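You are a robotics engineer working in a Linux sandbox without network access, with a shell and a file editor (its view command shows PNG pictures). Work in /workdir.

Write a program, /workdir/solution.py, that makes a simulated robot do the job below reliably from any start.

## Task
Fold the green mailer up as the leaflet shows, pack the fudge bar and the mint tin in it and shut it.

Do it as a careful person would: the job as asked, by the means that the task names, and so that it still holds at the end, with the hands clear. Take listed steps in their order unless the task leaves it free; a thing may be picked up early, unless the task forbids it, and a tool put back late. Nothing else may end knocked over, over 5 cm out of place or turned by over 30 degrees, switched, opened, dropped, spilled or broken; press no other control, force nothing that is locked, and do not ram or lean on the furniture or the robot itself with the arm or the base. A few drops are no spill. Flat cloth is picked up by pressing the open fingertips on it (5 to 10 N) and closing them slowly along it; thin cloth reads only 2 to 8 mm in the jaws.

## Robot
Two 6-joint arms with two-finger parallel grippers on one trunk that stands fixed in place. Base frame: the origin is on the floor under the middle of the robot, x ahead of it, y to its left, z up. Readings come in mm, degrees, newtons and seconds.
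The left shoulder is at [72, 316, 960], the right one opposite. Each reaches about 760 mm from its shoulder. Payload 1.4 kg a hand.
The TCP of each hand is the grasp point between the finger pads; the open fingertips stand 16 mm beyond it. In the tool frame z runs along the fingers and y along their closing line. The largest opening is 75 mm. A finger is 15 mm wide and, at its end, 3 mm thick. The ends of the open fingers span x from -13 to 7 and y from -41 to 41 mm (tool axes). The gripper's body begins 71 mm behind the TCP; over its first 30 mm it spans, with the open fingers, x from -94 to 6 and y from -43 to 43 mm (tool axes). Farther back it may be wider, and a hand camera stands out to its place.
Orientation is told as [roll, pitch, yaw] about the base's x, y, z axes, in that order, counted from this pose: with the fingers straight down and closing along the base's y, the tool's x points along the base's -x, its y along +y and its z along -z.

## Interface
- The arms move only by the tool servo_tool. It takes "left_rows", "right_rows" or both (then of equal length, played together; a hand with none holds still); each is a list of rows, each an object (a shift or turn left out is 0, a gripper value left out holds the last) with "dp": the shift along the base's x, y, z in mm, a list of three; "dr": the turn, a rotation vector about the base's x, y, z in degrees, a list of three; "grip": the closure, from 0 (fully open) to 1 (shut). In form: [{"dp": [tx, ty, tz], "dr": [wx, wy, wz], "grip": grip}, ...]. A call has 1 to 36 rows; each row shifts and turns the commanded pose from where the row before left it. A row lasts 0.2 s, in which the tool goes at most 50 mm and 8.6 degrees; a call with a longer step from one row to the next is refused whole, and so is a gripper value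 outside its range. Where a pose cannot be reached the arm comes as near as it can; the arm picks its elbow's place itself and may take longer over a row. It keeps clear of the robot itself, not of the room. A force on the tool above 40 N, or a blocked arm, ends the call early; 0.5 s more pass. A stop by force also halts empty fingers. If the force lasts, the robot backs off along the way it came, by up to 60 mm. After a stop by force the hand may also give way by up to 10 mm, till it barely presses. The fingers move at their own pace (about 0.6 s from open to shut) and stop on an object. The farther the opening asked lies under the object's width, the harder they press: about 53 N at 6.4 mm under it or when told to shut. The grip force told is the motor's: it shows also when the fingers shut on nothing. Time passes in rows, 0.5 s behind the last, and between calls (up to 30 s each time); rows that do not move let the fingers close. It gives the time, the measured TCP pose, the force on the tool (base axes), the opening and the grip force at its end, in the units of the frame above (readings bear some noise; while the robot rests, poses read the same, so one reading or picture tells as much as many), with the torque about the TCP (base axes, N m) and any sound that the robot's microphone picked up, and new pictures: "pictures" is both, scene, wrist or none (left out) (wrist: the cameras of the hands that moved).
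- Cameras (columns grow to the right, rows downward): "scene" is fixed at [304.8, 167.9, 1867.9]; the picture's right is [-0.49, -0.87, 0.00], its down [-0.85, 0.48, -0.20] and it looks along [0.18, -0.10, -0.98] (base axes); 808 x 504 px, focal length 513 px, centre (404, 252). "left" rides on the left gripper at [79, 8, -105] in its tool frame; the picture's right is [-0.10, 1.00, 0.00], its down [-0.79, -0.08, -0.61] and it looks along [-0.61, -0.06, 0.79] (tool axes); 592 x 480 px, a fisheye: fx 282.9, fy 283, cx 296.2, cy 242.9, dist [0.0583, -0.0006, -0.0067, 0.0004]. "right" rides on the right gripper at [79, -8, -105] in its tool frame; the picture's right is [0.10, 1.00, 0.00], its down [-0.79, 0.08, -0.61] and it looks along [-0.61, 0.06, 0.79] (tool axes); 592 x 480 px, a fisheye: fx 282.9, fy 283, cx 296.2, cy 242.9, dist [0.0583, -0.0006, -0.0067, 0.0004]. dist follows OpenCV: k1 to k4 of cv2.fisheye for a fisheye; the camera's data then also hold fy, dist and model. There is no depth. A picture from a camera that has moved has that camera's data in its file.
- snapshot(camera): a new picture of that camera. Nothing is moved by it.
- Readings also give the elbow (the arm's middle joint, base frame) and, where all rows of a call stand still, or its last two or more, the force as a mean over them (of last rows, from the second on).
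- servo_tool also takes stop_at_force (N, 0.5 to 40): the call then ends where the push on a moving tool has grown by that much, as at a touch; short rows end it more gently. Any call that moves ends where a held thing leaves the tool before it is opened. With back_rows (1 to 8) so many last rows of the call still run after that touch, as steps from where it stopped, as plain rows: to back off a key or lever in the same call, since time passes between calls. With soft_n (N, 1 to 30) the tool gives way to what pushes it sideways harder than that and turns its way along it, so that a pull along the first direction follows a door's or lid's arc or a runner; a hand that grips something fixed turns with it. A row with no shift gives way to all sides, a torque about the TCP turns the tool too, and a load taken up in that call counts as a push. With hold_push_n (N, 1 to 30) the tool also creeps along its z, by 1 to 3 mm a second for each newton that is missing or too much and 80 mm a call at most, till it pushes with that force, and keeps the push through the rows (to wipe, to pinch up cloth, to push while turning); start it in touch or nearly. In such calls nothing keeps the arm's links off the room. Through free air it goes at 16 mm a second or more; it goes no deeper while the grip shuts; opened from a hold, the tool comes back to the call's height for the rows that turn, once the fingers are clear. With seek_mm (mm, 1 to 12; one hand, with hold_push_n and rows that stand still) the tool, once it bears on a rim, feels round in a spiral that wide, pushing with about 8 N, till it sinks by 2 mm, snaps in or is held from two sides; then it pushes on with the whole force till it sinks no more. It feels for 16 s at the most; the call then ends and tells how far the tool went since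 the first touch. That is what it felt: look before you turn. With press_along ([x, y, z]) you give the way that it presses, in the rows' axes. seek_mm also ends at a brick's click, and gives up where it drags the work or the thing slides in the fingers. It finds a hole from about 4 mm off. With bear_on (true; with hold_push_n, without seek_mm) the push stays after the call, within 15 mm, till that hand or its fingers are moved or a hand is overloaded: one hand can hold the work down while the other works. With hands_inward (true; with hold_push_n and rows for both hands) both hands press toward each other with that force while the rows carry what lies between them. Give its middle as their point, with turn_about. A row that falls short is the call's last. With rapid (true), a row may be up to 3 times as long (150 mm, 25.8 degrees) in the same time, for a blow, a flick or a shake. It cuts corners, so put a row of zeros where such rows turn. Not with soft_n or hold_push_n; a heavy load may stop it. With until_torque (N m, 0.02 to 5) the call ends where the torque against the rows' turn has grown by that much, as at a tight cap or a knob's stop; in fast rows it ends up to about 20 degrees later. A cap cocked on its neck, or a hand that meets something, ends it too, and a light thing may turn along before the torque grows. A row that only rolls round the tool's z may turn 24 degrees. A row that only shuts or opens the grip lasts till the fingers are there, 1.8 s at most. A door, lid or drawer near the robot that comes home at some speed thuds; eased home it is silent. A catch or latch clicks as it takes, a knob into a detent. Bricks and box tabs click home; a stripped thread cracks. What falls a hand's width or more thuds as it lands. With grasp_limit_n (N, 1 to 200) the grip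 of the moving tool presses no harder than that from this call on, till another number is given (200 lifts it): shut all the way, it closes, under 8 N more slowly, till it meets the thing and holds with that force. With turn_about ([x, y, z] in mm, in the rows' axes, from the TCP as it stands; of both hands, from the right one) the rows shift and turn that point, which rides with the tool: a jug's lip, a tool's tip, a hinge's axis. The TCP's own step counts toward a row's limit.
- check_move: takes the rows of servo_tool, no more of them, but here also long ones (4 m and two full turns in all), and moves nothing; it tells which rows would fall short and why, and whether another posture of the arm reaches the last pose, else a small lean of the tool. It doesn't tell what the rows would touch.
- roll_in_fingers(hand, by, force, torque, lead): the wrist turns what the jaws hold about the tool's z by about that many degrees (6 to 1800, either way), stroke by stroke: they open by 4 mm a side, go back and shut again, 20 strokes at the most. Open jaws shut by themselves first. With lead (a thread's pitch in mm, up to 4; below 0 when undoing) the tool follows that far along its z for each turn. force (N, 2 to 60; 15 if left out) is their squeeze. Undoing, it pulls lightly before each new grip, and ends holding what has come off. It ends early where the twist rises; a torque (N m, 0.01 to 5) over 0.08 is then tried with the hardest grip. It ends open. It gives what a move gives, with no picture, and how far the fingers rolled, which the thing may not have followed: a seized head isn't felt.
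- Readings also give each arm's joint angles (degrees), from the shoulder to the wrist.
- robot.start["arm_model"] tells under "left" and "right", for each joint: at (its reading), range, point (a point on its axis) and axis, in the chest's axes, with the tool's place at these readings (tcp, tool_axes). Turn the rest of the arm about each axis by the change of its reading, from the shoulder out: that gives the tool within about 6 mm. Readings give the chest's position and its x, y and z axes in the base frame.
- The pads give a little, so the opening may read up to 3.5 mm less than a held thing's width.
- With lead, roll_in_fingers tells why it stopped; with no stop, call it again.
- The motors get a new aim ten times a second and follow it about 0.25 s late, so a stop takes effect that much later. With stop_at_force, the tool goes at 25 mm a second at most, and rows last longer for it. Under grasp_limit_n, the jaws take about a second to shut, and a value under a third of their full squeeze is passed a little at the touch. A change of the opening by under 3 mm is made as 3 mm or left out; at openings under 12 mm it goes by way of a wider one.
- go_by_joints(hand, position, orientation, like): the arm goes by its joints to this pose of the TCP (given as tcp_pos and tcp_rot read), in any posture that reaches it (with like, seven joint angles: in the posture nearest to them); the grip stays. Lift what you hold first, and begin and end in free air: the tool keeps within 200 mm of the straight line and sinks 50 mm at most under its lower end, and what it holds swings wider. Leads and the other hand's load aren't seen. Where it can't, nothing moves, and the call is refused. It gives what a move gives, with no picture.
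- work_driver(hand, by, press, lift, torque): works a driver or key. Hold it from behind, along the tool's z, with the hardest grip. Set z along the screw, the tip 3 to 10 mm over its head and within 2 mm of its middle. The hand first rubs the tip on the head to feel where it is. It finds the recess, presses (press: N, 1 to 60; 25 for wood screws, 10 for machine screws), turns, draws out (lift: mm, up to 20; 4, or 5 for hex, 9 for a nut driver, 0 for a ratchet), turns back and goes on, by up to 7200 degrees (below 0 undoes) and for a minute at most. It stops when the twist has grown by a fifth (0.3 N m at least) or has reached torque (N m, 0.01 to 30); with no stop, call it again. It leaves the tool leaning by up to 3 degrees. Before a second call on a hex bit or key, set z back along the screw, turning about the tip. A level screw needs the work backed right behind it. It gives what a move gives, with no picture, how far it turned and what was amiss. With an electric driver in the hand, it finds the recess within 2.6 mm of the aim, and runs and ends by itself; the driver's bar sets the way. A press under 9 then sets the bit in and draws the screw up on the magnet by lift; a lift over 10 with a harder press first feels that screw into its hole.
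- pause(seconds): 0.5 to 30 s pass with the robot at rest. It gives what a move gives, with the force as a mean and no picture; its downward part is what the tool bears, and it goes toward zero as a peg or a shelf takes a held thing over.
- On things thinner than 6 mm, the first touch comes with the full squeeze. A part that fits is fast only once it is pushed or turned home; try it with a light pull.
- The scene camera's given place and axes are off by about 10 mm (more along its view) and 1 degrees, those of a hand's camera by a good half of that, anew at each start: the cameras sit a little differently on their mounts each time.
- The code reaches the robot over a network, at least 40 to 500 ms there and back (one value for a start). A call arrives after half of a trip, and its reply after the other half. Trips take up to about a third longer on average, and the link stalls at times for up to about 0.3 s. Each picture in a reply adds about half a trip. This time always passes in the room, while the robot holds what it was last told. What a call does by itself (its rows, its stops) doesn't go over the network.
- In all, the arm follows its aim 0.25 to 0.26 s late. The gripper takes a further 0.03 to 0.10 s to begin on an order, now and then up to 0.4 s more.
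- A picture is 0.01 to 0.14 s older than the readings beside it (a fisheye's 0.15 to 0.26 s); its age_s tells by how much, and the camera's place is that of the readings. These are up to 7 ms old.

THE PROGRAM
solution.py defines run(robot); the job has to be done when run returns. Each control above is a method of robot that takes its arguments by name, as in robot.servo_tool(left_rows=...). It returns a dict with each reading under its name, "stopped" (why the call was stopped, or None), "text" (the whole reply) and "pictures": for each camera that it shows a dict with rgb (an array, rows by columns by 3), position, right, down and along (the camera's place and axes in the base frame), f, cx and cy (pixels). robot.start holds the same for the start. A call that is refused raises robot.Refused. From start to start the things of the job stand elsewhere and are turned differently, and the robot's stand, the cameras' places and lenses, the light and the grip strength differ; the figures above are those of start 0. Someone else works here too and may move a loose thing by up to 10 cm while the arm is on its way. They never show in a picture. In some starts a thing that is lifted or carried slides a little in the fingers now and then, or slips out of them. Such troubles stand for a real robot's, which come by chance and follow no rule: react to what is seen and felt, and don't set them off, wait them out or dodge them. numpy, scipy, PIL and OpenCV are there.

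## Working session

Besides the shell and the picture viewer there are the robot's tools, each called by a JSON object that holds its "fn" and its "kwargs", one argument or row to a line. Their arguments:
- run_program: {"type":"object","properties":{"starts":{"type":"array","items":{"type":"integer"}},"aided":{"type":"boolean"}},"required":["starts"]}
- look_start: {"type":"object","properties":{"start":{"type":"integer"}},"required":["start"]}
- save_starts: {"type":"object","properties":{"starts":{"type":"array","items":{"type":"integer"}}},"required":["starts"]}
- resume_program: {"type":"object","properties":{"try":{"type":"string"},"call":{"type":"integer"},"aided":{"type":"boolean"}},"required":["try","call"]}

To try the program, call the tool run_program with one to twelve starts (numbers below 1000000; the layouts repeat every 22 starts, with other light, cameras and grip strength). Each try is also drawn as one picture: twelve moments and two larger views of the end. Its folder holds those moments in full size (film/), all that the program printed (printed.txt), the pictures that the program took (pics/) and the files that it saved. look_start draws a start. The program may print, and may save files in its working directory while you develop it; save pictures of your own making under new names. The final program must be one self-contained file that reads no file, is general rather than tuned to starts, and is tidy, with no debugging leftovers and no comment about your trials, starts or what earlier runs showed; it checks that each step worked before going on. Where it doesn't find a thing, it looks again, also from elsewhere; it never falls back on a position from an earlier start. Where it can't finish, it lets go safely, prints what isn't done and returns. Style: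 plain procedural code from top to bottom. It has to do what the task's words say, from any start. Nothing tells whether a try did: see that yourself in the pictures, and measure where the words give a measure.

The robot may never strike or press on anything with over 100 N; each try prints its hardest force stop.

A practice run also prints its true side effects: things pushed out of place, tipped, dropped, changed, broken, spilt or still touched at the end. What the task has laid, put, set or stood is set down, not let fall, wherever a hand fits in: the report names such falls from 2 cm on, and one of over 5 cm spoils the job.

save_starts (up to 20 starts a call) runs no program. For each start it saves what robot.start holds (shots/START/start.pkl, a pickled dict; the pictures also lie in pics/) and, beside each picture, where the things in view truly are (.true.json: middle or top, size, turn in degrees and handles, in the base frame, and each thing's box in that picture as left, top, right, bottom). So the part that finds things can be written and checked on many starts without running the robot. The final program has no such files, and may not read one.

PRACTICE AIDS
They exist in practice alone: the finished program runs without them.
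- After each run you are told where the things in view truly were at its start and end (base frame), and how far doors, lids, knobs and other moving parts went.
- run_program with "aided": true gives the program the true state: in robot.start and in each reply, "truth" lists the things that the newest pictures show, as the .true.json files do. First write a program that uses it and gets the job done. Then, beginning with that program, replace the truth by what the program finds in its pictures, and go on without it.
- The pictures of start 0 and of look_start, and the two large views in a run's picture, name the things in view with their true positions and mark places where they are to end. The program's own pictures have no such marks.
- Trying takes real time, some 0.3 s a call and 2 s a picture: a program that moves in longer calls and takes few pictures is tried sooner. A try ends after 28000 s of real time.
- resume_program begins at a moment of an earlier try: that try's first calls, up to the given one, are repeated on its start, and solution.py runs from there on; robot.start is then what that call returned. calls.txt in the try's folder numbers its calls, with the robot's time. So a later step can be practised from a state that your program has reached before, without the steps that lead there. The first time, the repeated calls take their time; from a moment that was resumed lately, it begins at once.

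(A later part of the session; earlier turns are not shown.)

```bash
cd /workdir; cat dev/parts/40_motion.py dev/parts/60_tools.py dev/parts/65_slide.py dev/driver.py solution.py
```

```text
# ---------------------------------------------------------------- moving

def joints_now(hand):
    return np.array(rig.reply[hand + "_joint angles"])[JOINTS]


def pose_now(hand):
    return true_pose(rig.arms[hand], joints_now(hand))


def aimed_pose(hand):
    return true_pose(rig.arms[hand], rig.arms[hand].posture)


def width_now(hand):
    return rig.reply[hand + "_width"]


def stop(position, axes, opening=None, force=(0, 0, 0)):
    """A waypoint: the hand's pose, its opening, and the force that it puts on what it touches there."""
    return position, axes, opening, np.array(force, float)


def play(tracks, **options):
    """Send each hand's track, a list of (posture, opening, force), one row for each entry."""
    count = max(len(track) for track in tracks.values())
    heard = ""
    for first in range(0, count, 36):
        rows = {}
        for hand, track in tracks.items():
            arm = rig.arms[hand]
            rows[hand + "_rows"] = []
            for i in range(first, min(count, first + 36)):
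                arm.posture, opening, arm.force = track[min(i, len(track) - 1)]
                aim = leaning_in(arm, arm.posture, arm.force)
                (p0, r0), (p1, r1) = model_pose(arm, arm.aim), model_pose(arm, aim)
                row = {"dp": (p1 - p0 - TIP * (r1[:, 2] - r0[:, 2])).tolist(), "dr": rotvec(r1 @ r0.T).tolist()}
                if opening != arm.opening:
                    row["grip"] = float(1 - opening / OPEN)
                rows[hand + "_rows"].append(row)
                arm.aim, arm.opening = aim, opening
        rig.reply = rig.robot.servo_tool(**rows, **options)
        heard += rig.reply["text"]
        if rig.reply["stopped"] or "out of reach" in rig.reply["text"]:
            for hand in tracks:
                arm = rig.arms[hand]
                arm.aim = arm.posture = joints_now(hand)
                arm.force = np.zeros(3)
            raise Failed("a move was cut short: %s" % (rig.reply["stopped"] or "out of reach"))
    return heard


def straight_track(hand, stops, speed=80, turn=32, start=None):
    """The track through the stops in straight lines; None if it is out of reach."""
    arm = rig.arms[hand]
    joints, opening, force = start or (arm.posture, arm.opening, arm.force)
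    (position, axes), track = true_pose(arm, joints), []
    for target, target_axes, target_opening, target_force in stops:
        target_opening = opening if target_opening is None else target_opening
        shift, swing = target - position, rotvec(target_axes @ axes.T)
        steps = int(np.ceil(max(np.linalg.norm(shift) / (0.2 * speed), np.linalg.norm(swing) / (0.2 * turn),
                                np.linalg.norm(target_force - force) / (0.05 * speed), 0.5)))
        for share in np.arange(1, steps + 1) / steps:
            joints = solve_joints(arm, (position + share * shift, rotation(share * swing) @ axes), joints)
            if joints is None:
                return None
            track.append((joints, round(opening + share * (target_opening - opening), 1),
                          force + share * (target_force - force)))
        position, axes, opening, force = target, target_axes, target_opening, target_force
    return track


def move(hand, stops, speed=80, turn=32, hold=0.0, **options):
    """Take one hand through the stops, and let it stay at the last for `hold` seconds."""
    track = straight_track(hand, stops, speed, turn)
    if track is None:
        raise Failed(f"the {hand} hand can't reach its path")
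    return play({hand: track + track[-1:] * round(hold / 0.2)}, **options)


def set_opening(hand, opening, hold=0.6, **options):
    arm = rig.arms[hand]
    return play({hand: [(arm.posture, opening, arm.force)] * max(1, round(hold / 0.2))}, **options)


def joint_track(hand, postures, opening):
    """The track that goes by the joints from each of the postures to the next."""
    arm, track = rig.arms[hand], []
    for a, b in zip(postures, postures[1:]):
        poses = [model_pose(arm, joints) for joints in np.linspace(a, b, 9)]
        rows = max(max(np.linalg.norm(p1 - p0) / 42, np.linalg.norm(rotvec(r1 @ r0.T)) / 8)
                   for (p0, r0), (p1, r1) in zip(poses, poses[1:]))
        track += [(joints, opening, np.zeros(3)) for joints in np.linspace(a, b, int(8 * rows) + 2)[1:]]
    return track


def obstacle_points():
    points = [mailer_points(box.place, box.folds), mailer_points(box.place, box.folds, "rim"), rig.fixtures]
    points += [item_points(name, place) for name, place in rig.items.items()]
    points = np.vstack(points)
    return points[points[:, 2] > 5]


def route(hand, goal, opening):
    """A track to the posture `goal` that keeps clear of everything, or None."""
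    arm, obstacles = rig.arms[hand], obstacle_points()
    widest = {opening, arm.opening}

    def clearance(joints, widths):
        return min(min(room_clearance(hand, joints, w, obstacles), self_clearance(hand, joints, w) + 8) for w in widths)

    def detours(joints):
        position, axes = true_pose(arm, joints)
        aside = vec(0, -SIDE[hand], 0)
        shifts = [vec(0, 0, 60), -70 * axes[:, 2], vec(0, 0, 140), 90 * aside + vec(0, 0, 50), vec(-70, 0, 70),
                  150 * aside + vec(-30, 0, 130), vec(0, 0, 230)]
        found = [solve_joints(arm, (position + shift, axes), joints) for shift in shifts]
        return [[]] + [[j] for j in found if j is not None]

    def is_clear(a, b):
        key = a.tobytes() + b.tobytes()
        if key not in checked:
            steps = int(np.abs(a - b).max() / 3) + 2
            checked[key] = all(clearance(joints, widest) >= needed for joints in np.linspace(a, b, steps + 1)[1:])
        return checked[key]

    checked = {}
    needed = min(14, clearance(arm.aim, widest) - 1, clearance(goal, widest) - 1)
    rest = [[], [posture(hand, rest_pose(hand))]]
    ways = [[arm.aim, *out, *via, *back, goal] for out in detours(arm.aim) for via in rest for back in detours(goal)]
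    for way in sorted(ways, key=lambda stops: np.linalg.norm(np.diff(stops, axis=0), axis=1).sum()):
        if all(is_clear(a, b) for a, b in zip(way, way[1:])):
            return joint_track(hand, way, opening)
    return None


def travel(hand, place, hold=0.2, **options):
    """Go through free air to a stop."""
    goal = posture(hand, place)
    track = None if goal is None else route(hand, goal, rig.arms[hand].opening if place[2] is None else place[2])
    if track is None:
        raise Failed(f"the {hand} hand finds no way to its place")
    play({hand: track + track[-1:] * round(hold / 0.2)}, **options)


def rest_pose(hand):
    return stop(vec(290, -330 * SIDE[hand], 190), tool_axes(0))


def rest(hand):
    if np.linalg.norm(aimed_pose(hand)[0] - rest_pose(hand)[0]) > 1:
        travel(hand, rest_pose(hand), hold=0)


# ---------------------------------------------------------------- holding the mailer down, and lifting a flap

def planned(hand, stops):
    """A few postures along the stops, and how much room they leave to the joints' limits and the robot itself."""
    first = posture(hand, stops[0])
    track = None if first is None else straight_track(hand, stops, 250, 100, (first, stops[0][2], stops[0][3]))
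    if track is None:
        return None, -np.inf
    away = posture(OTHER[hand], rest_pose(OTHER[hand]))
    return track, min(min(2 * joint_margin(rig.arms[hand], joints), self_clearance(hand, joints, opening, away))
                      for joints, opening, _ in track)


def hold_stops(point, axes, force):
    point = point - vec(0, 0, min(axes[2] @ (x, y, 0) for x in (-5, 6) for y in (-3, 3)))
    return [stop(point + vec(0, 0, 25), axes, 0), stop(point, axes, 0), stop(point, axes, 0, (0, 0, -force))]


def plan_hold(hand, points, other_track, obstacles, force=11):
    """The best way to press a shut hand on one of the points, clear of the other hand's track and of the obstacles."""
    arm, other = rig.arms[hand], rig.arms[OTHER[hand]]
    others = np.vstack([arm_balls(OTHER[hand], joints, opening) for joints, opening, _ in other_track])
    other_radii = np.tile(other.radii, len(other_track))
    best = (None, -np.inf)
    for point in points:
        for heading in range(-90, 91, 30):
            for lean in (0, 20, 40):
                for back in (-15, 5, 25):
                    stops = hold_stops(point, tool_axes(heading, SIDE[hand] * lean, back), force)
                    joints = posture(hand, stops[1])
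                    if joints is not None:
                        balls = arm_balls(hand, joints, 0)
                        room = min(2 * joint_margin(arm, joints), self_clearance(hand, joints, 0, other_track[0][0]),
                                   least_distance(balls, arm.radii, others, other_radii),
                                   8 + least_distance(arm_balls(hand, joints + arm.offsets, 0) + arm.shift, arm.radii, obstacles, 0))
                        score = min(room, 30) - 0.1 * lean - 0.05 * abs(back) - 0.02 * abs(heading)
                        if score > best[1]:
                            best = stops, score
    return best


def hold_down(hand, stops):
    travel(hand, stops[0])
    move(hand, stops[1:], 50)


def let_up(hand, height=30):
    position, axes = aimed_pose(hand)
    move(hand, [stop(position, axes), stop(position + vec(0, 0, height), axes)], 100)


def flap_frame(crease, outward, flip, back=0.0):
    """Gives stops for the outer fingertip in the upright plane that runs from a point of a crease toward `outward`."""
    out = yawed(outward)[:, 0]

    def at(distance, height, tilt, opening, push=0.0, lift=0.0):
        axes = tool_axes(outward + 90 * flip, flip * tilt, back)
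        point = vec(*crease[:2], height) + distance * out
        return stop(point + axes[:, 1] * flip * opening / 2, axes, opening, vec(0, 0, lift) - push * out)

    return at


def lift_stops(at, length, tilt=12, opening=36, push=7):
    """Set a fingertip against a flat flap's edge, and carry the edge up by friction."""
    setting = [at(length + 12, 25, tilt, opening), at(length + 12, 0, tilt, opening, 0, -2), at(length, 0, tilt, opening, push, -2)]
    lifting = [at(length * cos(a), length * sin(a), tilt, opening, push * cos(a), 1 - push * sin(a)) for a in (25, 50)]
    return setting, lifting


# ---------------------------------------------------------------- laying the blank out

MIDDLE = vec(0, 55, 0)
PRESS_POINTS = [(s * u, v) for s in (-1, 1) for u, v in
                ((190, 0), (125, 0), (110, -88), (110, 88), (55, -88), (45, 250), (95, 185), (40, 175), (0, 0))]


def placed(place, points):
    return points @ yawed(place[2]).T + vec(place[0], place[1], 0)


def way_between(start, goal, steps):
    """Places on the way from start to goal at which the mailer keeps off the leaflet."""
    rim = mailer_points((0, 0, 0), box.folds, "rim")
    places = []
    for share in np.linspace(0, 1, steps + 1):
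        yaw = start[2] + share * wrap(goal[2] - start[2])
        middle = (1 - share) * placed(start, MIDDLE) + share * placed(goal, MIDDLE)
        place = vec(*(middle - yawed(yaw) @ MIDDLE)[:2], yaw)
        place[0] -= max(0, placed(place, rim)[:, 0].max() - rig.table.far + 20) * min(1, 5 * share)
        places.append(place)
    return places


def plan_stroke(way, force):
    """Two fingertips' stops that press on the flat blank, as far apart as can be, and take it along the way."""
    options = {hand: [] for hand in HANDS}
    for u, v in PRESS_POINTS:
        path = np.array([placed(place, vec(u, v, CARD)) for place in way])
        for hand in HANDS:
            axes = tool_axes(0, SIDE[hand] * 20)
            if path[:, 0].min() > rig.table.near + 15:
                stops = hold_stops(path[0], axes, force)
                stops += [stop(stops[1][0] + b - path[0], axes, 0, 0.6 * force * unit(b - a + 1e-6) - vec(0, 0, force))
                          for a, b in zip(path, path[1:])]
                track, room = planned(hand, stops[:3] + stops[4::4] + stops[-1:])
                if room > 8:
                    options[hand].append((path[0], stops, track))
    pairs = [(left, right) for left in options["left"] for right in options["right"]]
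    for left, right in sorted(pairs, key=lambda pair: -np.linalg.norm(pair[0][0] - pair[1][0])):
        if left[0][1] > right[0][1] + 60 and all(
                self_clearance("left", left[2][i * (len(left[2]) - 1) // 4][0], 0, right[2][i * (len(right[2]) - 1) // 4][0]) > 12
                for i in range(5)):
            return {"left": left[1], "right": right[1]}
    return None


def move_both(stops, speed=80, turn=32, hold=0.0):
    tracks = {hand: straight_track(hand, stops[hand], speed, turn) for hand in stops}
    if None in tracks.values():
        raise Failed("a hand can't reach its path")
    count = max(len(track) for track in tracks.values())
    return play({hand: [track[(i + 1) * len(track) // count - 1 if i >= count // len(track) else 0] for i in range(count)]
                 + track[-1:] * round(hold / 0.2) for hand, track in tracks.items()})


def slide_blank(goal, force=6, speed=90):
    """Slide and turn the flat blank to a place, stroke by stroke, under two fingertips."""
    for _ in range(10):
        turn, distance = abs(wrap(goal[2] - box.place[2])), np.linalg.norm(placed(goal, MIDDLE) - placed(box.place, MIDDLE))
        if turn < 6 and distance < 22:
            return
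        beyond = box.place + 1.25 * vec(*(goal - box.place)[:2], wrap(goal[2] - box.place[2]))
        way = way_between(box.place, beyond, int(turn / 3.5 + distance / 12) + 2)
        for count in (14, 10, 7, 4):
            stops = plan_stroke(way[:count + 1], force)
            if stops:
                break
        else:
            raise Failed("the hands can't reach the blank")
        for hand in HANDS:
            if self_clearance(hand, posture(hand, stops[hand][0]), 0) < 12:
                rest(OTHER[hand])
            travel(hand, stops[hand][0], hold=0)
        move_both({hand: stops[hand][1:3] for hand in HANDS}, 60)
        move_both({hand: stops[hand][3:] for hand in HANDS}, speed)
        move_both({hand: [stop(*pose_now(hand)), stop(pose_now(hand)[0] + vec(0, 0, 40), stops[hand][0][1])] for hand in HANDS}, 150)
        locate()
    raise Failed("the blank doesn't follow the fingers")
"""dev harness: builds the program from parts, logs every call with the truth, saves state for resume"""
import sys,os,glob,types,pickle,time,traceback; import numpy as np, cv2
np.set_printoptions(precision=1,suppress=True,linewidth=200)
def source(): return ''.join(open(f).read() for f in sorted(glob.glob('/workdir/dev/parts/*.py')))
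def build():
    M=types.ModuleType('main'); src=source(); exec(compile(src,'main','exec'),M.__dict__); M._src=src; return M
def short(n): return {'floor':'floor','front':'F','back':'B','lid':'L','tuck':'T'}.get(n) or ''.join(w[0] for w in n.split())
NAME={'front wall':'front','back wall':'back','lid':'lid','tuck':'tuck','tuck flap':'tuck','lid tuck':'tuck'}
for h in('left','right'): NAME.update({f'{h} front ear':f'{h} front ear',f'{h} back ear':f'{h} back ear',f'{h} lid wing':f'{h} wing',f'{h} outer wall':f'{h} outer',f'{h} wall top':f'{h} top',f'{h} inner wall':f'{h} inner'})
fm=lambda v,f='%.0f':','.join(f%x for x in v)
D=types.SimpleNamespace(n=0,folds={},place=None,gauge=None,items={},fresh=set(),tilt=0,z=0,shown={})
def P(*a): print(*a,file=open('log.txt','a'))
def note(r):
    D.fresh=set()
    for t in r.get('truth') or []:
        n=t['name']
        if n=='green mailer': D.place=np.array([*t['centre'][:2],t['yaw']],float); D.tilt=t['tilt']; D.z=t['centre'][2]-741; D.fresh.add('floor')
        elif 'now' in t and n.startswith('green mailer'):
            k=NAME.get(n[13:],n[13:]); D.folds[k]=t['now']; D.fresh.add(k)
        elif n in('fudge bar','mint tin'): D.items[n]=np.array([*t['centre'][:2],t['yaw'],t['centre'][2]-749,t['tilt']],float)
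class Wrap:
    def __init__(s,robot): s.r=robot; s.start=robot.start; s.Refused=robot.Refused
    def __getattr__(s,k):
        f=getattr(s.r,k)
        def call(**kw):
            r=f(**kw); D.n+=1; note(r); D.last=r; return r
        return call
def to_cal(p):
    a,b=D.gauge; d=b[2]-a[2]; c,s=np.cos(np.radians(d)),np.sin(np.radians(d)); return np.r_[b[:2]+np.array([[c,-s],[s,c]])@(p[:2]-a[:2]),p[2]+d]
def attach(M,robot,resume=None):
    note(robot.start); W=Wrap(robot); open('program.py','w').write(M._src)
    if resume:
        rig,box,d=pickle.load(open(resume,'rb')); M.rig.__dict__.update(rig); M.box.__dict__.update(box); D.__dict__.update(d); note(robot.start); M.rig.robot=W; M.rig.reply=robot.start
    play=M.play
    def logged(tracks,**k):
        fr=sys._getframe(1)
        while fr.f_code.co_name in('move','travel','set_opening','rest'): fr=fr.f_back
        try: r=play(tracks,**k)
        finally:
            Y=M.yawed(M.box.place[2]); R=M.rig.reply
            ch=[f'{short(n)}={a:.0f}' for n,a in D.folds.items() if abs(a-D.shown.get(n,0))>1.5]; D.shown.update({n:a for n,a in D.folds.items() if abs(a-D.shown.get(n,0))>1.5})
            pl=fm(D.place)+('/z%.0f,t%.0f'%(D.z,D.tilt) if D.tilt or D.z else '') if D.place is not None else ''
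            if pl!=D.shown.get('pl'): ch.insert(0,'box'+pl); D.shown['pl']=pl
            for n,p in D.items.items():
                if fm(p)!=D.shown.get(n): ch.append(n[:4]+fm(p)); D.shown[n]=fm(p)
            P('%d %s:%d'%(D.n,fr.f_code.co_name,fr.f_lineno),*['%s @%s e%s F%s w%.0f'%(h[0],fm((M.pose_now(h)[0]-M.on_box(0,0,0))@Y),fm((M.pose_now(h)[0]-M.aimed_pose(h)[0])@Y),fm(np.array(R[h+'_wrist_force'])@Y),M.width_now(h)) for h in tracks],*ch,(R['stopped'] or '')[:80],*[l[:90] for l in R['text'].split('\n') if 'sound' in l or 'reach' in l or 'heard' in l])
        return r
    M.play=logged; return W
def save(M,tag):
    rig={k:v for k,v in M.rig.__dict__.items() if k not in('robot','reply')}; d={k:v for k,v in D.__dict__.items() if k!='last'}
    pickle.dump((rig,dict(M.box.__dict__),d),open(f'{tag}.pkl','wb')); P(f'== {tag} call {D.n} t={M.rig.reply["t"]:.0f}')
def use_truth(M):
    def locate(*a,**k):
        M.box.place=to_cal(D.place); M.box.folds.update({n:a for n,a in D.folds.items() if n in M.PANELS})
        M.rig.items={n:to_cal(p) for n,p in D.items.items()}
    M.locate=locate; locate()
def snap(M,tag,*cams):
    for c in cams:
        r=M.rig.robot.snapshot(camera=c); cv2.imwrite(f'{tag}_{c}.png',r['pictures'][c]['rgb'][...,::-1])
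def begin(robot,G,resume=None,truth=True):
    M=build(); W=attach(M,robot,resume and f'/workdir/runs/{resume}.pkl')
    if not resume:
        M.get_ready(W); views=M.calibrate(); M.map_table(views); pickle.dump(views,open('views.pkl','wb'))
        if D.place is not None: D.gauge=(D.place.copy(),M.box.place.copy())
        P('gauge',D.gauge,len(views),M.rig.table)
        for h,a in M.rig.arms.items(): P(h,a.offsets,a.shift,a.tip_shift,a.camera[0]-a.mount[0])
    if truth: use_truth(M)
    if not resume: save(M,'cal')
    G.update({k:v for k,v in M.__dict__.items() if k[0]!='_' and k!='run'}); return M
import sys; sys.path.insert(0,'/workdir/dev')
from driver import *
def run(robot):
    M=begin(robot,globals(),'020_start4/slid')
    h,o='left','right'; yaw=box.place[2]; out=yaw-90; flip=-1 if cos(out+90)<0 else 1
    u=30*np.sign(cos(yaw))*-1; L=WALL; F=10; t0=7; op=45
    at=flap_frame(on_box(u,-FLOOR_V,0),out,flip)
    setting=[at(L+10,25,t0,op),at(L+10,0,t0,op,0,-3),at(L,0,t0,op,4,-4),at(L,0,t0,op,F,-4)]
    lifting=[at(L*cos(a),L*sin(a)+.5,t0-.8*a,op,F*cos(a)+3*sin(a),3*cos(a)-F*sin(a)) for a in (10,20,30,40)]
    sweep=lambda a,f=0,r=47: at(r*cos(a)+3*sin(a),r*sin(a)-3*cos(a)+1.5,50,0,f*sin(a),f*cos(a))
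    tr,room=planned(h,setting+lifting+[sweep(a) for a in(30,90,140)])
    obs=np.vstack([mailer_points(box.place,dict(box.folds,front=a)) for a in(90,120,141)]); obs=obs[obs[:,2]>8]
    hs,sc=plan_hold(o,[on_box(u,20,3),on_box(0,20,3),on_box(-u,20,3)],tr,obs,17); P(room,sc,hs[1][1][:,2])
    hold=lambda s:stop(*hs[1][:3],hs[2][3]-.5*s[3]*vec(1,1,0))
    hold_down(o,hs); travel(h,setting[0]); move(h,setting[1:2],60); move(h,setting[2:3],40); move_both({h:setting[3:],o:[hold(setting[3])]},40)
    for l in lifting: move_both({h:[l],o:[hold(l)]},60)
    move_both({h:[stop(*l[:3]),at(L+12,45,0,op)],o:hs[2:]},100); locate()
    if box.folds['front']<7: return
    move(h,[at(L+15,20,50,0),at(L+12,3,50,0),at(L-10,3,50,0)],80)
    for a in(25,45,70,95,120): move(h,[sweep(a,2)],80)
    for f,t in((5,0),(5,6),(15,0),(15,6),(15,20)):
        move(h,[sweep(125,3),sweep(141,f)],80)
        if t: rig.reply=rig.robot.pause(seconds=t); P('pause',t,D.folds['front'])
        move(h,[sweep(a) for a in(120,95,60)],80)
    rig.reply=rig.robot.pause(seconds=20); P(D.folds['front'])
    move(h,[at(70,70,45,0)]); let_up(o); locate(); save(M,'front')
```

```bash
cd /workdir; cat dev/parts/50_vision.py dev/parts/55_calib.py dev/parts/57_table.py
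```

```text
# ---------------------------------------------------------------- seeing

ITEMS = {"fudge bar": vec(85, 48, 18), "mint tin": vec(76, 48, 18)}
FINGER_POINTS = np.array([[6.0, -39.0, -1.6], [6.0, 39.0, -1.6]])


def given_camera(picture):
    axes = squared_up(np.c_[picture["right"], picture["down"], picture["along"]])
    return np.array(picture["position"]) - vec(0, 0, TABLE_HEIGHT), axes


def hand_camera(hand, joints):
    arm = rig.arms[hand]
    position, axes = true_pose(arm, joints)
    return position + axes @ arm.camera[0], axes @ arm.camera[1]


def project(view, points):
    lens = view.lens
    local = (points - view.camera[0]) @ view.camera[1]
    radius = np.hypot(local[..., 0], local[..., 1]) + 1e-9
    angle = np.arctan2(radius, local[..., 2])
    if "dist" in lens:
        spread = angle * np.polyval([*lens["dist"][::-1], 1], np.minimum(angle, 1.5) ** 2)
    else:
        spread = np.tan(np.minimum(angle, 1.4))
    focal = vec(lens["f"], lens.get("fy", lens["f"]))
    return local[..., :2] * (spread / radius)[..., None] * focal + vec(lens["cx"] - 0.5, lens["cy"] - 0.5)


def sample(image, pixels, order=0):
    return map_coordinates(image, [pixels[..., 1], pixels[..., 0]], order=order, cval=0)


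def make_view(name, picture):
    """A picture with its camera's pose, a score for each colour (over 1 where it is that colour),
    and the pixels that no arm hides."""
    view = SimpleNamespace(name=name, lens={k: v for k, v in picture.items() if k != "rgb"},
                           joints={hand: joints_now(hand) for hand in HANDS})
    view.camera = rig.scene_camera if name == "scene" else hand_camera(name, view.joints[name])
    red, green, blue = cv2.split(cv2.GaussianBlur(picture["rgb"].astype(np.float32), (0, 0), 0.7))
    total = red + green + blue + 25
    warmth, redness = (red - blue) / total, (red - green) / total
    like_wood = (warmth > 0.1) & (redness > 0.02) & (redness < 0.17) & (total > 200)
    wood_warmth, wood_total = (np.median(m[like_wood]) if like_wood.sum() > 500 else usual
                               for m, usual in ((warmth, 0.18), (total, 450)))
    mailer = np.minimum((2 * green - red - blue) / total / 0.11, 1.2 - redness / 0.05)
    view.colour = {
        "mailer": mailer,
        "table": np.minimum((warmth - wood_warmth + 0.18) / 0.1, np.minimum(2 - mailer, 2 - redness / 0.22)),
        "fudge bar": redness / 0.25,
        "mint tin": np.minimum((wood_warmth - warmth) / 0.08, np.minimum(2 - mailer, total / wood_total / 0.55)),
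    }
    view.brightness = total / wood_total

    view.clear = np.ones(total.shape, np.uint8)
    if name != "scene":
        view.clear[:] = 0
        cv2.circle(view.clear, (round(picture["cx"]), round(picture["cy"])), 305, 1, -1)
        view.clear[385:] = 0
    for hand, arm in rig.arms.items():
        balls = arm_balls(hand, view.joints[hand] + arm.offsets, width_now(hand)) + arm.shift
        distances = np.linalg.norm(balls - view.camera[0], axis=1)
        ahead = (balls - view.camera[0]) @ view.camera[1][:, 2] > 0.3 * distances
        for pixel, radius, distance, shows in zip(project(view, balls), arm.radii, distances, ahead):
            if shows and distance > 62 and not (hand == name and radius > 16):
                size = picture["f"] * (radius + (0 if hand == name else 6)) / distance
                cv2.circle(view.clear, tuple(pixel.round().astype(int).tolist()), int(size) + 2, 0, -1)
    return view


def take_views(*names):
    return [make_view(name, rig.robot.snapshot(camera=name)["pictures"][name]) for name in names]


def mailer_faces(place, folds):
    """Each panel as (points of its rim, the rim's directions, half its thickness as a vector)."""
    return [(PANELS[name].rim @ axes.T + origin, PANELS[name].direction @ axes.T, axes[:, 2] * CARD / 2)
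            for name, (axes, origin) in panel_frames(place, folds).items()]


def make_cuboid(size):
    square = np.array([[-1, -1], [1, -1], [1, 1], [-1, 1]])
    return [along_outline(np.insert(square, axis, side, axis=1) * (size - vec(1, 1, 1)) / 2 + vec(0, 0, size[2] / 2), 6.0)
            for axis in range(3) for side in (-1, 1)]


CUBOIDS = {name: make_cuboid(size) for name, size in ITEMS.items()}


def item_faces(name, place, height=0.0):
    axes = yawed(place[2])
    return [(rim @ axes.T + vec(place[0], place[1], height), direction @ axes.T, np.zeros(3))
            for rim, direction in CUBOIDS[name]]


def item_points(name, place):
    return np.vstack([face[0] for face in item_faces(name, place)])


def near_rims(view, faces):
    return np.vstack([rim + half * np.sign((view.camera[0] - rim[0]) @ half) for rim, _, half in faces])


def silhouette(view, faces, shrink=1):
    mask = np.zeros([(n + shrink - 1) // shrink for n in view.clear.shape], np.uint8)
    pixels = (project(view, np.vstack([face[0] for face in faces])) * 8 / shrink).round().astype(np.int32)
    for polygon in np.split(pixels, np.cumsum([len(face[0]) for face in faces])[:-1]):
        cv2.fillPoly(mask, [polygon], 1, shift=3)
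    return mask


def find_edges(view, faces, colour, reach, hidden=None):
    """Match the model's outline with the edge of a colour.  Gives the rim points' numbers, the pixels found,
    the outward directions there, and how many points should have shown."""
    points = near_rims(view, faces)
    pixels = project(view, points)
    along = project(view, points + np.vstack([face[1] for face in faces])) - pixels
    lengths = np.linalg.norm(along, axis=1)
    normals = np.c_[along[:, 1], -along[:, 0]] / (lengths[:, None] + 1e-9)
    mask = silhouette(view, faces)
    sides = [sum(sample(mask, pixels + s * d * normals) for d in (3, 5)) for s in (1, -1)]
    normals *= np.where(sides[0] > sides[1], -1, 1)[:, None]
    clear = view.clear if hidden is None else view.clear & ~hidden
    shows = (np.abs(sides[0].astype(int) - sides[1]) == 2) & (lengths > 0.12)
    shows &= (sample(clear, pixels + 4 * normals) > 0) & (sample(clear, pixels - 4 * normals) > 0)
    numbers = np.flatnonzero(shows)

    steps = np.arange(-reach - 3, reach + 3.01, 0.5)
    probes = pixels[numbers, None] + steps[:, None] * normals[numbers, None]
    score, free = sample(view.colour[colour], probes, 1), sample(clear, probes) > 0
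    k = np.arange(6, len(steps) - 6)
    crossing = (score[:, k] >= 1) & (score[:, k + 1] < 1) & (score[:, k - 4] > 1.1) & (score[:, k + 6] < 0.9)
    cost = np.where(crossing & free[:, k + 6], np.abs(steps[k]), np.inf)
    rows = np.flatnonzero(np.isfinite(cost.min(axis=1)))
    best = k[cost[rows].argmin(axis=1)]
    offsets = steps[best] + 0.5 * (score[rows, best] - 1) / (score[rows, best] - score[rows, best + 1])
    found = numbers[rows]
    return found, pixels[found] + offsets[:, None] * normals[found], normals[found], len(numbers)


def edge_errors(view, faces, match):
    numbers, pixels, normals, _ = match
    return ((project(view, near_rims(view, faces)[numbers]) - pixels) * normals).sum(axis=1)


def fit_outline(views, model, guess, spread, colour, reaches=(14, 8, 5, 3), hidden=None):
    """Adjust the numbers that `model` turns into faces till its outline lies on the colour's edges.
    Gives the numbers, and the share of the outline that was found where it should be."""
    values = np.array(guess, float)
    for reach in reaches:
        faces = model(values)
        matches = [find_edges(view, faces, colour, reach, hidden and hidden[view.name]) for view in views]

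        def misfit(trial):
            faces = model(trial)
            errors = [edge_errors(view, faces, match) for view, match in zip(views, matches)]
            return np.concatenate(errors + [(trial - guess) / spread])

        result = least_squares(misfit, values, loss="cauchy", f_scale=reach / 3, x_scale=spread, max_nfev=12)
        values = result.x
    return values, (np.abs(result.fun[:-len(values)]) < 2.5).sum() / max(20, sum(match[3] for match in matches))


def greenness(view):
    """1 where a view shows the mailer's colour, -1 where it shows something else, 0 where it shows nothing."""
    return np.where(view.colour["mailer"] > 1, 1, -1).astype(np.float32) * view.clear


def search_place(views, folds, centre, span, step):
    """The place within `span` (x, y, turn) of `centre` at which the most of the mailer falls on green."""
    points = np.vstack([mailer_points((0, 0, 0), folds)[::9], mailer_points((0, 0, 0), folds, "rim")[::9]])
    grid = np.mgrid[-span[0]:span[0] + 1:step, -span[1]:span[1] + 1:step, 0:1].reshape(3, -1).T + vec(*centre[:2], 0)
    maps = [cv2.GaussianBlur(greenness(view), (0, 0), 3) for view in views]
    best = (-np.inf, None)
    for turn in centre[2] + np.arange(-span[2], span[2] + 1, step / 2):
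        placed = grid[:, None] + points @ yawed(turn).T
        scores = sum(sample(image, project(view, placed)).mean(axis=1) for view, image in zip(views, maps))
        if scores.max() > best[0]:
            best = scores.max(), vec(*grid[scores.argmax(), :2], wrap(turn))
    return best[1]


# ---------------------------------------------------------------- learning where the hands truly are

def fit_camera(view, faces):
    """Move a view's camera till the mailer's outline fits."""
    for reach in (24, 16, 10, 6, 4, 3):
        match = find_edges(view, faces, "mailer", reach)
        position, axes = view.camera

        def misfit(change):
            view.camera = position + change[:3], rotation(change[3:]) @ axes
            return np.r_[edge_errors(view, faces, match), change * reach * vec(1, 1, 1, 5, 5, 5) / 100]

        errors = misfit(least_squares(misfit, np.zeros(6), loss="cauchy", f_scale=reach / 4, max_nfev=15).x)
    return match if (np.abs(errors[:-6]) < 2).sum() > max(60, 0.6 * match[3]) else None


def find_fingertips(views):
    """The pixels of the open fingers' ends: the tops of what is dark in all of a hand's views."""
    backdrop = np.mean([view.brightness for view in views], axis=0)
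    tips = []
    for left in (185, 320):
        window = cv2.resize(backdrop[165:265, left:left + 100], None, fx=4, fy=4, interpolation=cv2.INTER_CUBIC)
        dark = window < 0.5 * (np.percentile(window, 3) + np.percentile(window[:120], 20))
        _, labels, stats, _ = cv2.connectedComponentsWithStats(dark.astype(np.uint8))
        rows, columns = np.nonzero(labels == 1 + stats[1:, cv2.CC_STAT_AREA].argmax())
        top = rows < rows.min() + 8
        tips.append((vec(columns[top].mean(), rows[top].mean()) - 1.5) / 4 + (left, 165))
    if not 130 < np.linalg.norm(tips[0] - tips[1]) < 190:
        raise Failed("the fingertips don't show in the hand's camera")
    return np.array(tips)


def adjust_arms(views):
    """Fit the arms' joint offsets, their shifts, the cameras' mounts and the blank's place to views of the flat blank."""
    flat = dict.fromkeys(PANELS, 0.0)
    faces = mailer_faces(box.place, flat)
    matches = []
    for view in views:
        seen_at = search_place([view], flat, box.place, (60, 60, 15), 10)
        turn = yawed(box.place[2] - seen_at[2])
        view.camera = vec(*box.place[:2], 0) + turn @ (view.camera[0] - vec(*seen_at[:2], 0)), turn @ view.camera[1]
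        matches.append(fit_camera(view, faces))
    views, matches = [v for v, m in zip(views, matches) if m], [m for m in matches if m]
    if min(sum(view.name == hand for view in views) for hand in HANDS) < 4:
        raise Failed("the hands' cameras don't see enough of the mailer")
    tips = {hand: find_fingertips([view for view in views if view.name == hand]) for hand in HANDS}
    lenses = {view.name: view.lens for view in views}
    place = box.place.copy()
    spread = np.r_[np.tile(np.repeat([0.7, 3, 12, 10, 0.7, 1.5], 3), 2), 30, 30, 5]

    def misfit(change):
        errors = [change / spread]
        for hand, own in zip(HANDS, (change[:18], change[18:36])):
            arm = rig.arms[hand]
            arm.offsets, arm.shift, arm.tip_shift = own[:6], own[6:9], own[15:]
            arm.camera = arm.mount[0] + own[9:12], arm.mount[1] @ rotation(own[12:15])
            in_tool = SimpleNamespace(lens=lenses[hand], camera=arm.camera)
            errors.append(2 * (project(in_tool, FINGER_POINTS) - tips[hand]).ravel())
        box.place = place + change[36:]
        faces = mailer_faces(box.place, flat)
        for view, match in zip(views, matches):
            view.camera = hand_camera(view.name, view.joints[view.name])
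            errors.append(0.3 * edge_errors(view, faces, match))
        return np.concatenate(errors)

    change = least_squares(misfit, np.zeros(39), x_scale=spread, max_nfev=8).x
    change = least_squares(misfit, change, x_scale=spread, loss="soft_l1", max_nfev=10).x
    if np.median(np.abs(misfit(change)[47:])) > 0.3 * 1.6:
        raise Failed("the hands' pictures don't agree with each other")
    return views


def lookout_poses(hand, count):
    """Poses, as unlike each other as can be, from which the hand's camera looks at the flat blank."""
    arm, obstacles, target = rig.arms[hand], obstacle_points(), on_box(0, 50, 0)
    options = []
    for heading in range(-75, 76, 25):
        for lean in (-15, 10, 30, 50):
            for back in (-20, 0, 20):
                axes = tool_axes(heading, SIDE[hand] * lean, back)
                sight = axes @ arm.mount[1] @ unit(vec(0, -0.25, 1))
                for distance in (260, 330, 400):
                    position = target - distance * sight - axes @ arm.mount[0]
                    joints = posture(hand, (position, axes)) if sight[2] < -0.5 and position[2] > 70 else None
                    if joints is not None and min(room_clearance(hand, joints, OPEN, obstacles) - 25,
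                                                  self_clearance(hand, joints, OPEN)) > 15:
                        options.append((joints, (position, axes)))
                        break
    chosen = []
    while options and len(chosen) < count:
        taken = [arm.aim] + [joints for joints, _ in chosen]
        novelty = [min(np.linalg.norm((joints - other) * vec(1, 1, 1, 1, 1, 0.5)) for other in taken) for joints, _ in options]
        chosen.append(options.pop(int(np.argmax(novelty))))
    return [pose for _, pose in sorted(chosen, key=lambda option: option[0][5])]


def get_ready(robot):
    rig.robot, rig.reply = robot, robot.start
    rig.arms = {hand: load_arm(hand) for hand in HANDS}
    for hand, arm in rig.arms.items():
        (position, axes), camera = true_pose(arm, arm.zero), given_camera(robot.start["pictures"][hand])
        arm.mount = arm.camera = (camera[0] - position) @ axes, axes.T @ camera[1]
    rig.scene_camera = given_camera(robot.start["pictures"]["scene"])
    rig.items = {}
    rig.fixtures = np.mgrid[620:621, -450:451:25, 20:321:25].reshape(3, -1).T.astype(float)
    box.folds = dict.fromkeys(PANELS, 0.0)
    box.place = vec(400, 0, 0)


def calibrate():
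    """Find the flat blank, and use it as a target for both hands' cameras."""
    for hand in HANDS:
        rest(hand)
    box.place = search_place(take_views("scene", *HANDS), box.folds, vec(420, 50, 0), (220, 380, 180), 20)
    views = []
    for hand in HANDS:
        for pose in lookout_poses(hand, 8):
            travel(hand, stop(*pose, OPEN), hold=0.4)
            views += take_views(hand)
        rest(hand)
    views = adjust_arms(views)
    scene, = take_views("scene")
    if fit_camera(scene, mailer_faces(box.place, box.folds)):
        rig.scene_camera = scene.camera
    return views


def map_table(views):
    """Find the table's near edge and ends, and the foot of the leaflet that stands at its back."""
    xs, ys = np.arange(120, 850, 5), np.arange(-750, 751, 5)
    grid = np.stack([*np.meshgrid(xs, ys, indexing="ij"), np.zeros((len(xs), len(ys)))], axis=-1)
    votes = np.zeros((2, len(xs), len(ys)))
    for view in views:
        pixels, sight = project(view, grid), grid - view.camera[0]
        weight = sample(view.clear, pixels) * (sight[..., 2] / np.linalg.norm(sight, axis=-1)) ** 4
        votes += weight * [sample(view.colour["table"], pixels) > 1, sample(view.colour["mailer"], pixels) < 1]
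    wood = votes[0] > 0.3 * votes[1] + 1e-3
    wood = cv2.morphologyEx(wood.astype(np.uint8), cv2.MORPH_OPEN, np.ones((5, 5))) > 0
    middle = np.abs(ys) < 450
    near = np.percentile(xs[wood[:, middle].argmax(axis=0)], 35)
    strip = wood[(xs > near + 20) & (xs < near + 220)].mean(axis=0) > 0.4
    behind = xs > near + 370
    blank = np.zeros(wood.shape, np.uint8)
    for rim, _, _ in mailer_faces(box.place, box.folds):
        cv2.fillPoly(blank, [((rim[:, 1::-1] - (ys[0], xs[0])) / 5).round().astype(np.int32)], 1)
    solid = ~wood & (cv2.dilate(blank, np.ones((5, 5))) == 0)
    solid = cv2.morphologyEx(solid.astype(np.uint8), cv2.MORPH_OPEN, np.ones((5, 25))) > 0
    rows = np.flatnonzero(behind & solid[:, np.abs(ys) < 380].any(axis=1))
    far = xs[rows[0]] if len(rows) else near + 430
    rig.table = SimpleNamespace(near=near, far=far, right=ys[strip].min(), left=ys[strip].max())
    rig.fixtures = np.mgrid[far:far + 1, -450:451:25, 20:321:25].reshape(3, -1).T.astype(float)
```

```bash
cd /workdir; cat runs/028_start4/log.txt | cut -c1-200; echo; cat runs/027_start4/log.txt | cut -c1-200; cat runs/027_start4/program.py | tail -0; ls runs | tail -5; ls start0/pics
```

```text
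52.97518307152339 24.05 [ 0.4  0.5 -0.7]
64 hold_down:822 r @29,20,33 e-1,0,3 F1,3,2 w0 
65 hold_down:823 r @33,25,1 e3,5,-5 F1,4,14 w0 box401,59,174 
66 run:15 l @31,-107,29 e1,-0,1 F1,-1,0 w45 
67 run:15 l @31,-108,3 e1,-0,0 F-1,-0,6 w44 
68 run:15 l @31,-98,4 e1,-1,1 F-4,-2,1 w45 
69 move_both:902 l @32,-95,4 e2,3,1 F-0,-7,3 w45 r @34,23,2 e4,3,-4 F4,9,13 w0 box402,59,174 
70 move_both:902 l @32,-93,12 e2,3,1 F2,-9,-2 w45 r @33,23,2 e3,3,-4 F2,7,13 w0 F=11 
71 move_both:902 l @30,-54,22 e0,39,4 F3,-1,-1 w45 r @33,23,2 e3,3,-4 F2,6,12 w0 F=0 
72 move_both:902 l @31,-49,24 e1,41,-1 F2,-1,-0 w45 r @33,23,2 e3,3,-4 F1,7,15 w0 
73 move_both:902 l @33,-47,25 e3,37,-7 F5,-4,1 w45 r @33,23,2 e3,3,-4 F1,6,13 w0 
74 move_both:902 l @31,-108,43 e1,1,-2 F-2,1,-0 w45 r @32,23,1 e2,3,-5 F1,3,13 w0 box402,60,174 

TRIAL 10 6 1.1
10.173899324059903 25.75 [ 0.1  0.6 -0.8]
64 hold_down:822 r @24,107,32 e-1,2,2 F0,1,2 w0 
65 hold_down:823 r @26,110,0 e1,5,-5 F-0,3,18 w0 
66 run:16 l @26,-105,29 e1,-0,1 F2,-1,0 w50 
67 run:16 l @27,-105,3 e2,0,0 F-1,-0,6 w49 
68 run:16 l @28,-95,3 e3,-0,0 F4,-3,4 w50 
69 move_both:902 l @29,-91,4 e4,4,1 F5,-8,3 w50 r @27,109,1 e2,4,-4 F-1,6,17 w0 
70 move_both:902 l @28,-90,18 e3,4,-0 F-0,-7,-2 w50 r @27,109,1 e2,4,-4 F-1,6,17 w0 box401,58,174/z6,t5 B=5 
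71 move_both:902 l @28,-87,35 e3,4,1 F-1,-7,-2 w50 r @27,109,1 e2,4,-4 F0,6,18 w0 box401,57,174/z11,t11 B=10 F=4 
72 move_both:902 l @28,-83,47 e3,5,3 F4,-8,-0 w50 r @27,109,1 e2,4,-4 F-1,7,19 w0 box401,56,174/z15,t15 B=15 F=6 
73 move_both:902 l @28,-80,57 e3,5,3 F4,-10,1 w50 r @27,109,1 e2,4,-4 F-1,7,18 w0 box401,55,174/z19,t19 B=19 
74 move_both:902 l @28,-76,66 e3,5,3 F-3,-5,-0 w50 r @26,109,1 e1,4,-4 F-1,7,17 w0 box400,54,174/z23,t23 B=22 
75 move_both:902 l @29,-72,75 e4,5,2 F5,-10,1 w50 r @27,109,1 e2,4,-4 F-1,7,17 w0 box400,52,174/z26,t27 B=26 
76 move_both:902 l @29,-67,83 e4,4,1 F4,-11,2 w50 r @26,109,1 e1,4,-4 F-1,6,18 w0 box400,50,174/z30,t30 B=30 
77 move_both:902 l @29,-62,91 e4,3,1 F3,-8,2 w50 r @27,109,1 e2,4,-5 F0,5,17 w0 box400,48,174/z33,t34 B=34 
78 move_both:902 l @26,-109,97 e1,1,-2 F-3,1,0 w50 r @27,110,-0 e2,5,-6 F1,4,19 w0 box401,58,174/z7,t7 B=7 F=0 
TRIAL 18 10 0
79 run:16 l @23,-105,31 e-2,0,1 F0,-1,1 w50 
80 run:16 l @27,-105,5 e2,-0,1 F-1,0,7 w50 box401,59,174/z3,t2 B=2 
81 run:16 l @29,-93,6 e4,2,1 F5,-5,4 w50 box401,59,174/z3,t3 
82 move_both:902 l @29,-87,7 e4,8,2 F-1,-14,2 w51 r @27,108,1 e2,3,-5 F1,10,14 w0 
83 move_both:902 l @29,-85,27 e4,9,4 F3,-16,1 w51 r @27,108,1 e2,3,-5 F-0,10,16 w0 box401,58,174/z10,t10 B=10 
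84 move_both:902 l @29,-83,43 e4,9,1 F2,-14,1 w51 r @27,108,1 e2,3,-5 F-1,10,16 w0 box401,57,174/z15,t15 B=15 
85 move_both:902 l @29,-80,54 e4,8,1 F2,-11,2 w50 r @27,108,1 e2,3,-5 F0,9,16 w0 box401,56,174/z19,t19 B=18 
86 move_both:902 l @29,-75,65 e4,9,0 F3,-12,3 w51 r @27,108,1 e2,3,-5 F-2,10,16 w0 box400,55,174/z22,t22 B=22 F=2 
87 move_both:902 l @29,-71,75 e4,9,-2 F-3,-10,4 w50 r @27,108,1 e2,3,-5 F-0,9,16 w0 box400,53,174/z25,t25 B=25 
88 move_both:902 l @35,-45,85 e10,30,-3 F4,-4,0 w50 r @27,108,1 e2,3,-4 F-1,7,15 w0 box400,47,174/z35,t38 B=37 F=6 
89 move_both:902 l @38,-28,93 e13,40,-5 F-2,-2,1 w50 r @27,108,1 e2,3,-4 F-0,8,17 w0 box399,43,174/z40,t44 B=44 
90 move_both:902 l @39,-21,100 e14,41,-8 F-4,-0,1 w50 r @27,108,1 e2,3,-4 F-1,9,15 w0 box399,41,174/z43,t47 B=47 
91 move_both:902 l @26,-109,96 e1,1,-3 F-6,2,-0 w50 r @26,109,0 e1,4,-5 F-2,4,18 w0 box401,57,174/z16,t16 B=16 F=1 
== lifted call 91 t=196
024_start4
025_start4
026_start4
027_start4
028_start4
000_left.json
000_left.png
000_right.json
000_right.png
000_scene.json
000_scene.png
```

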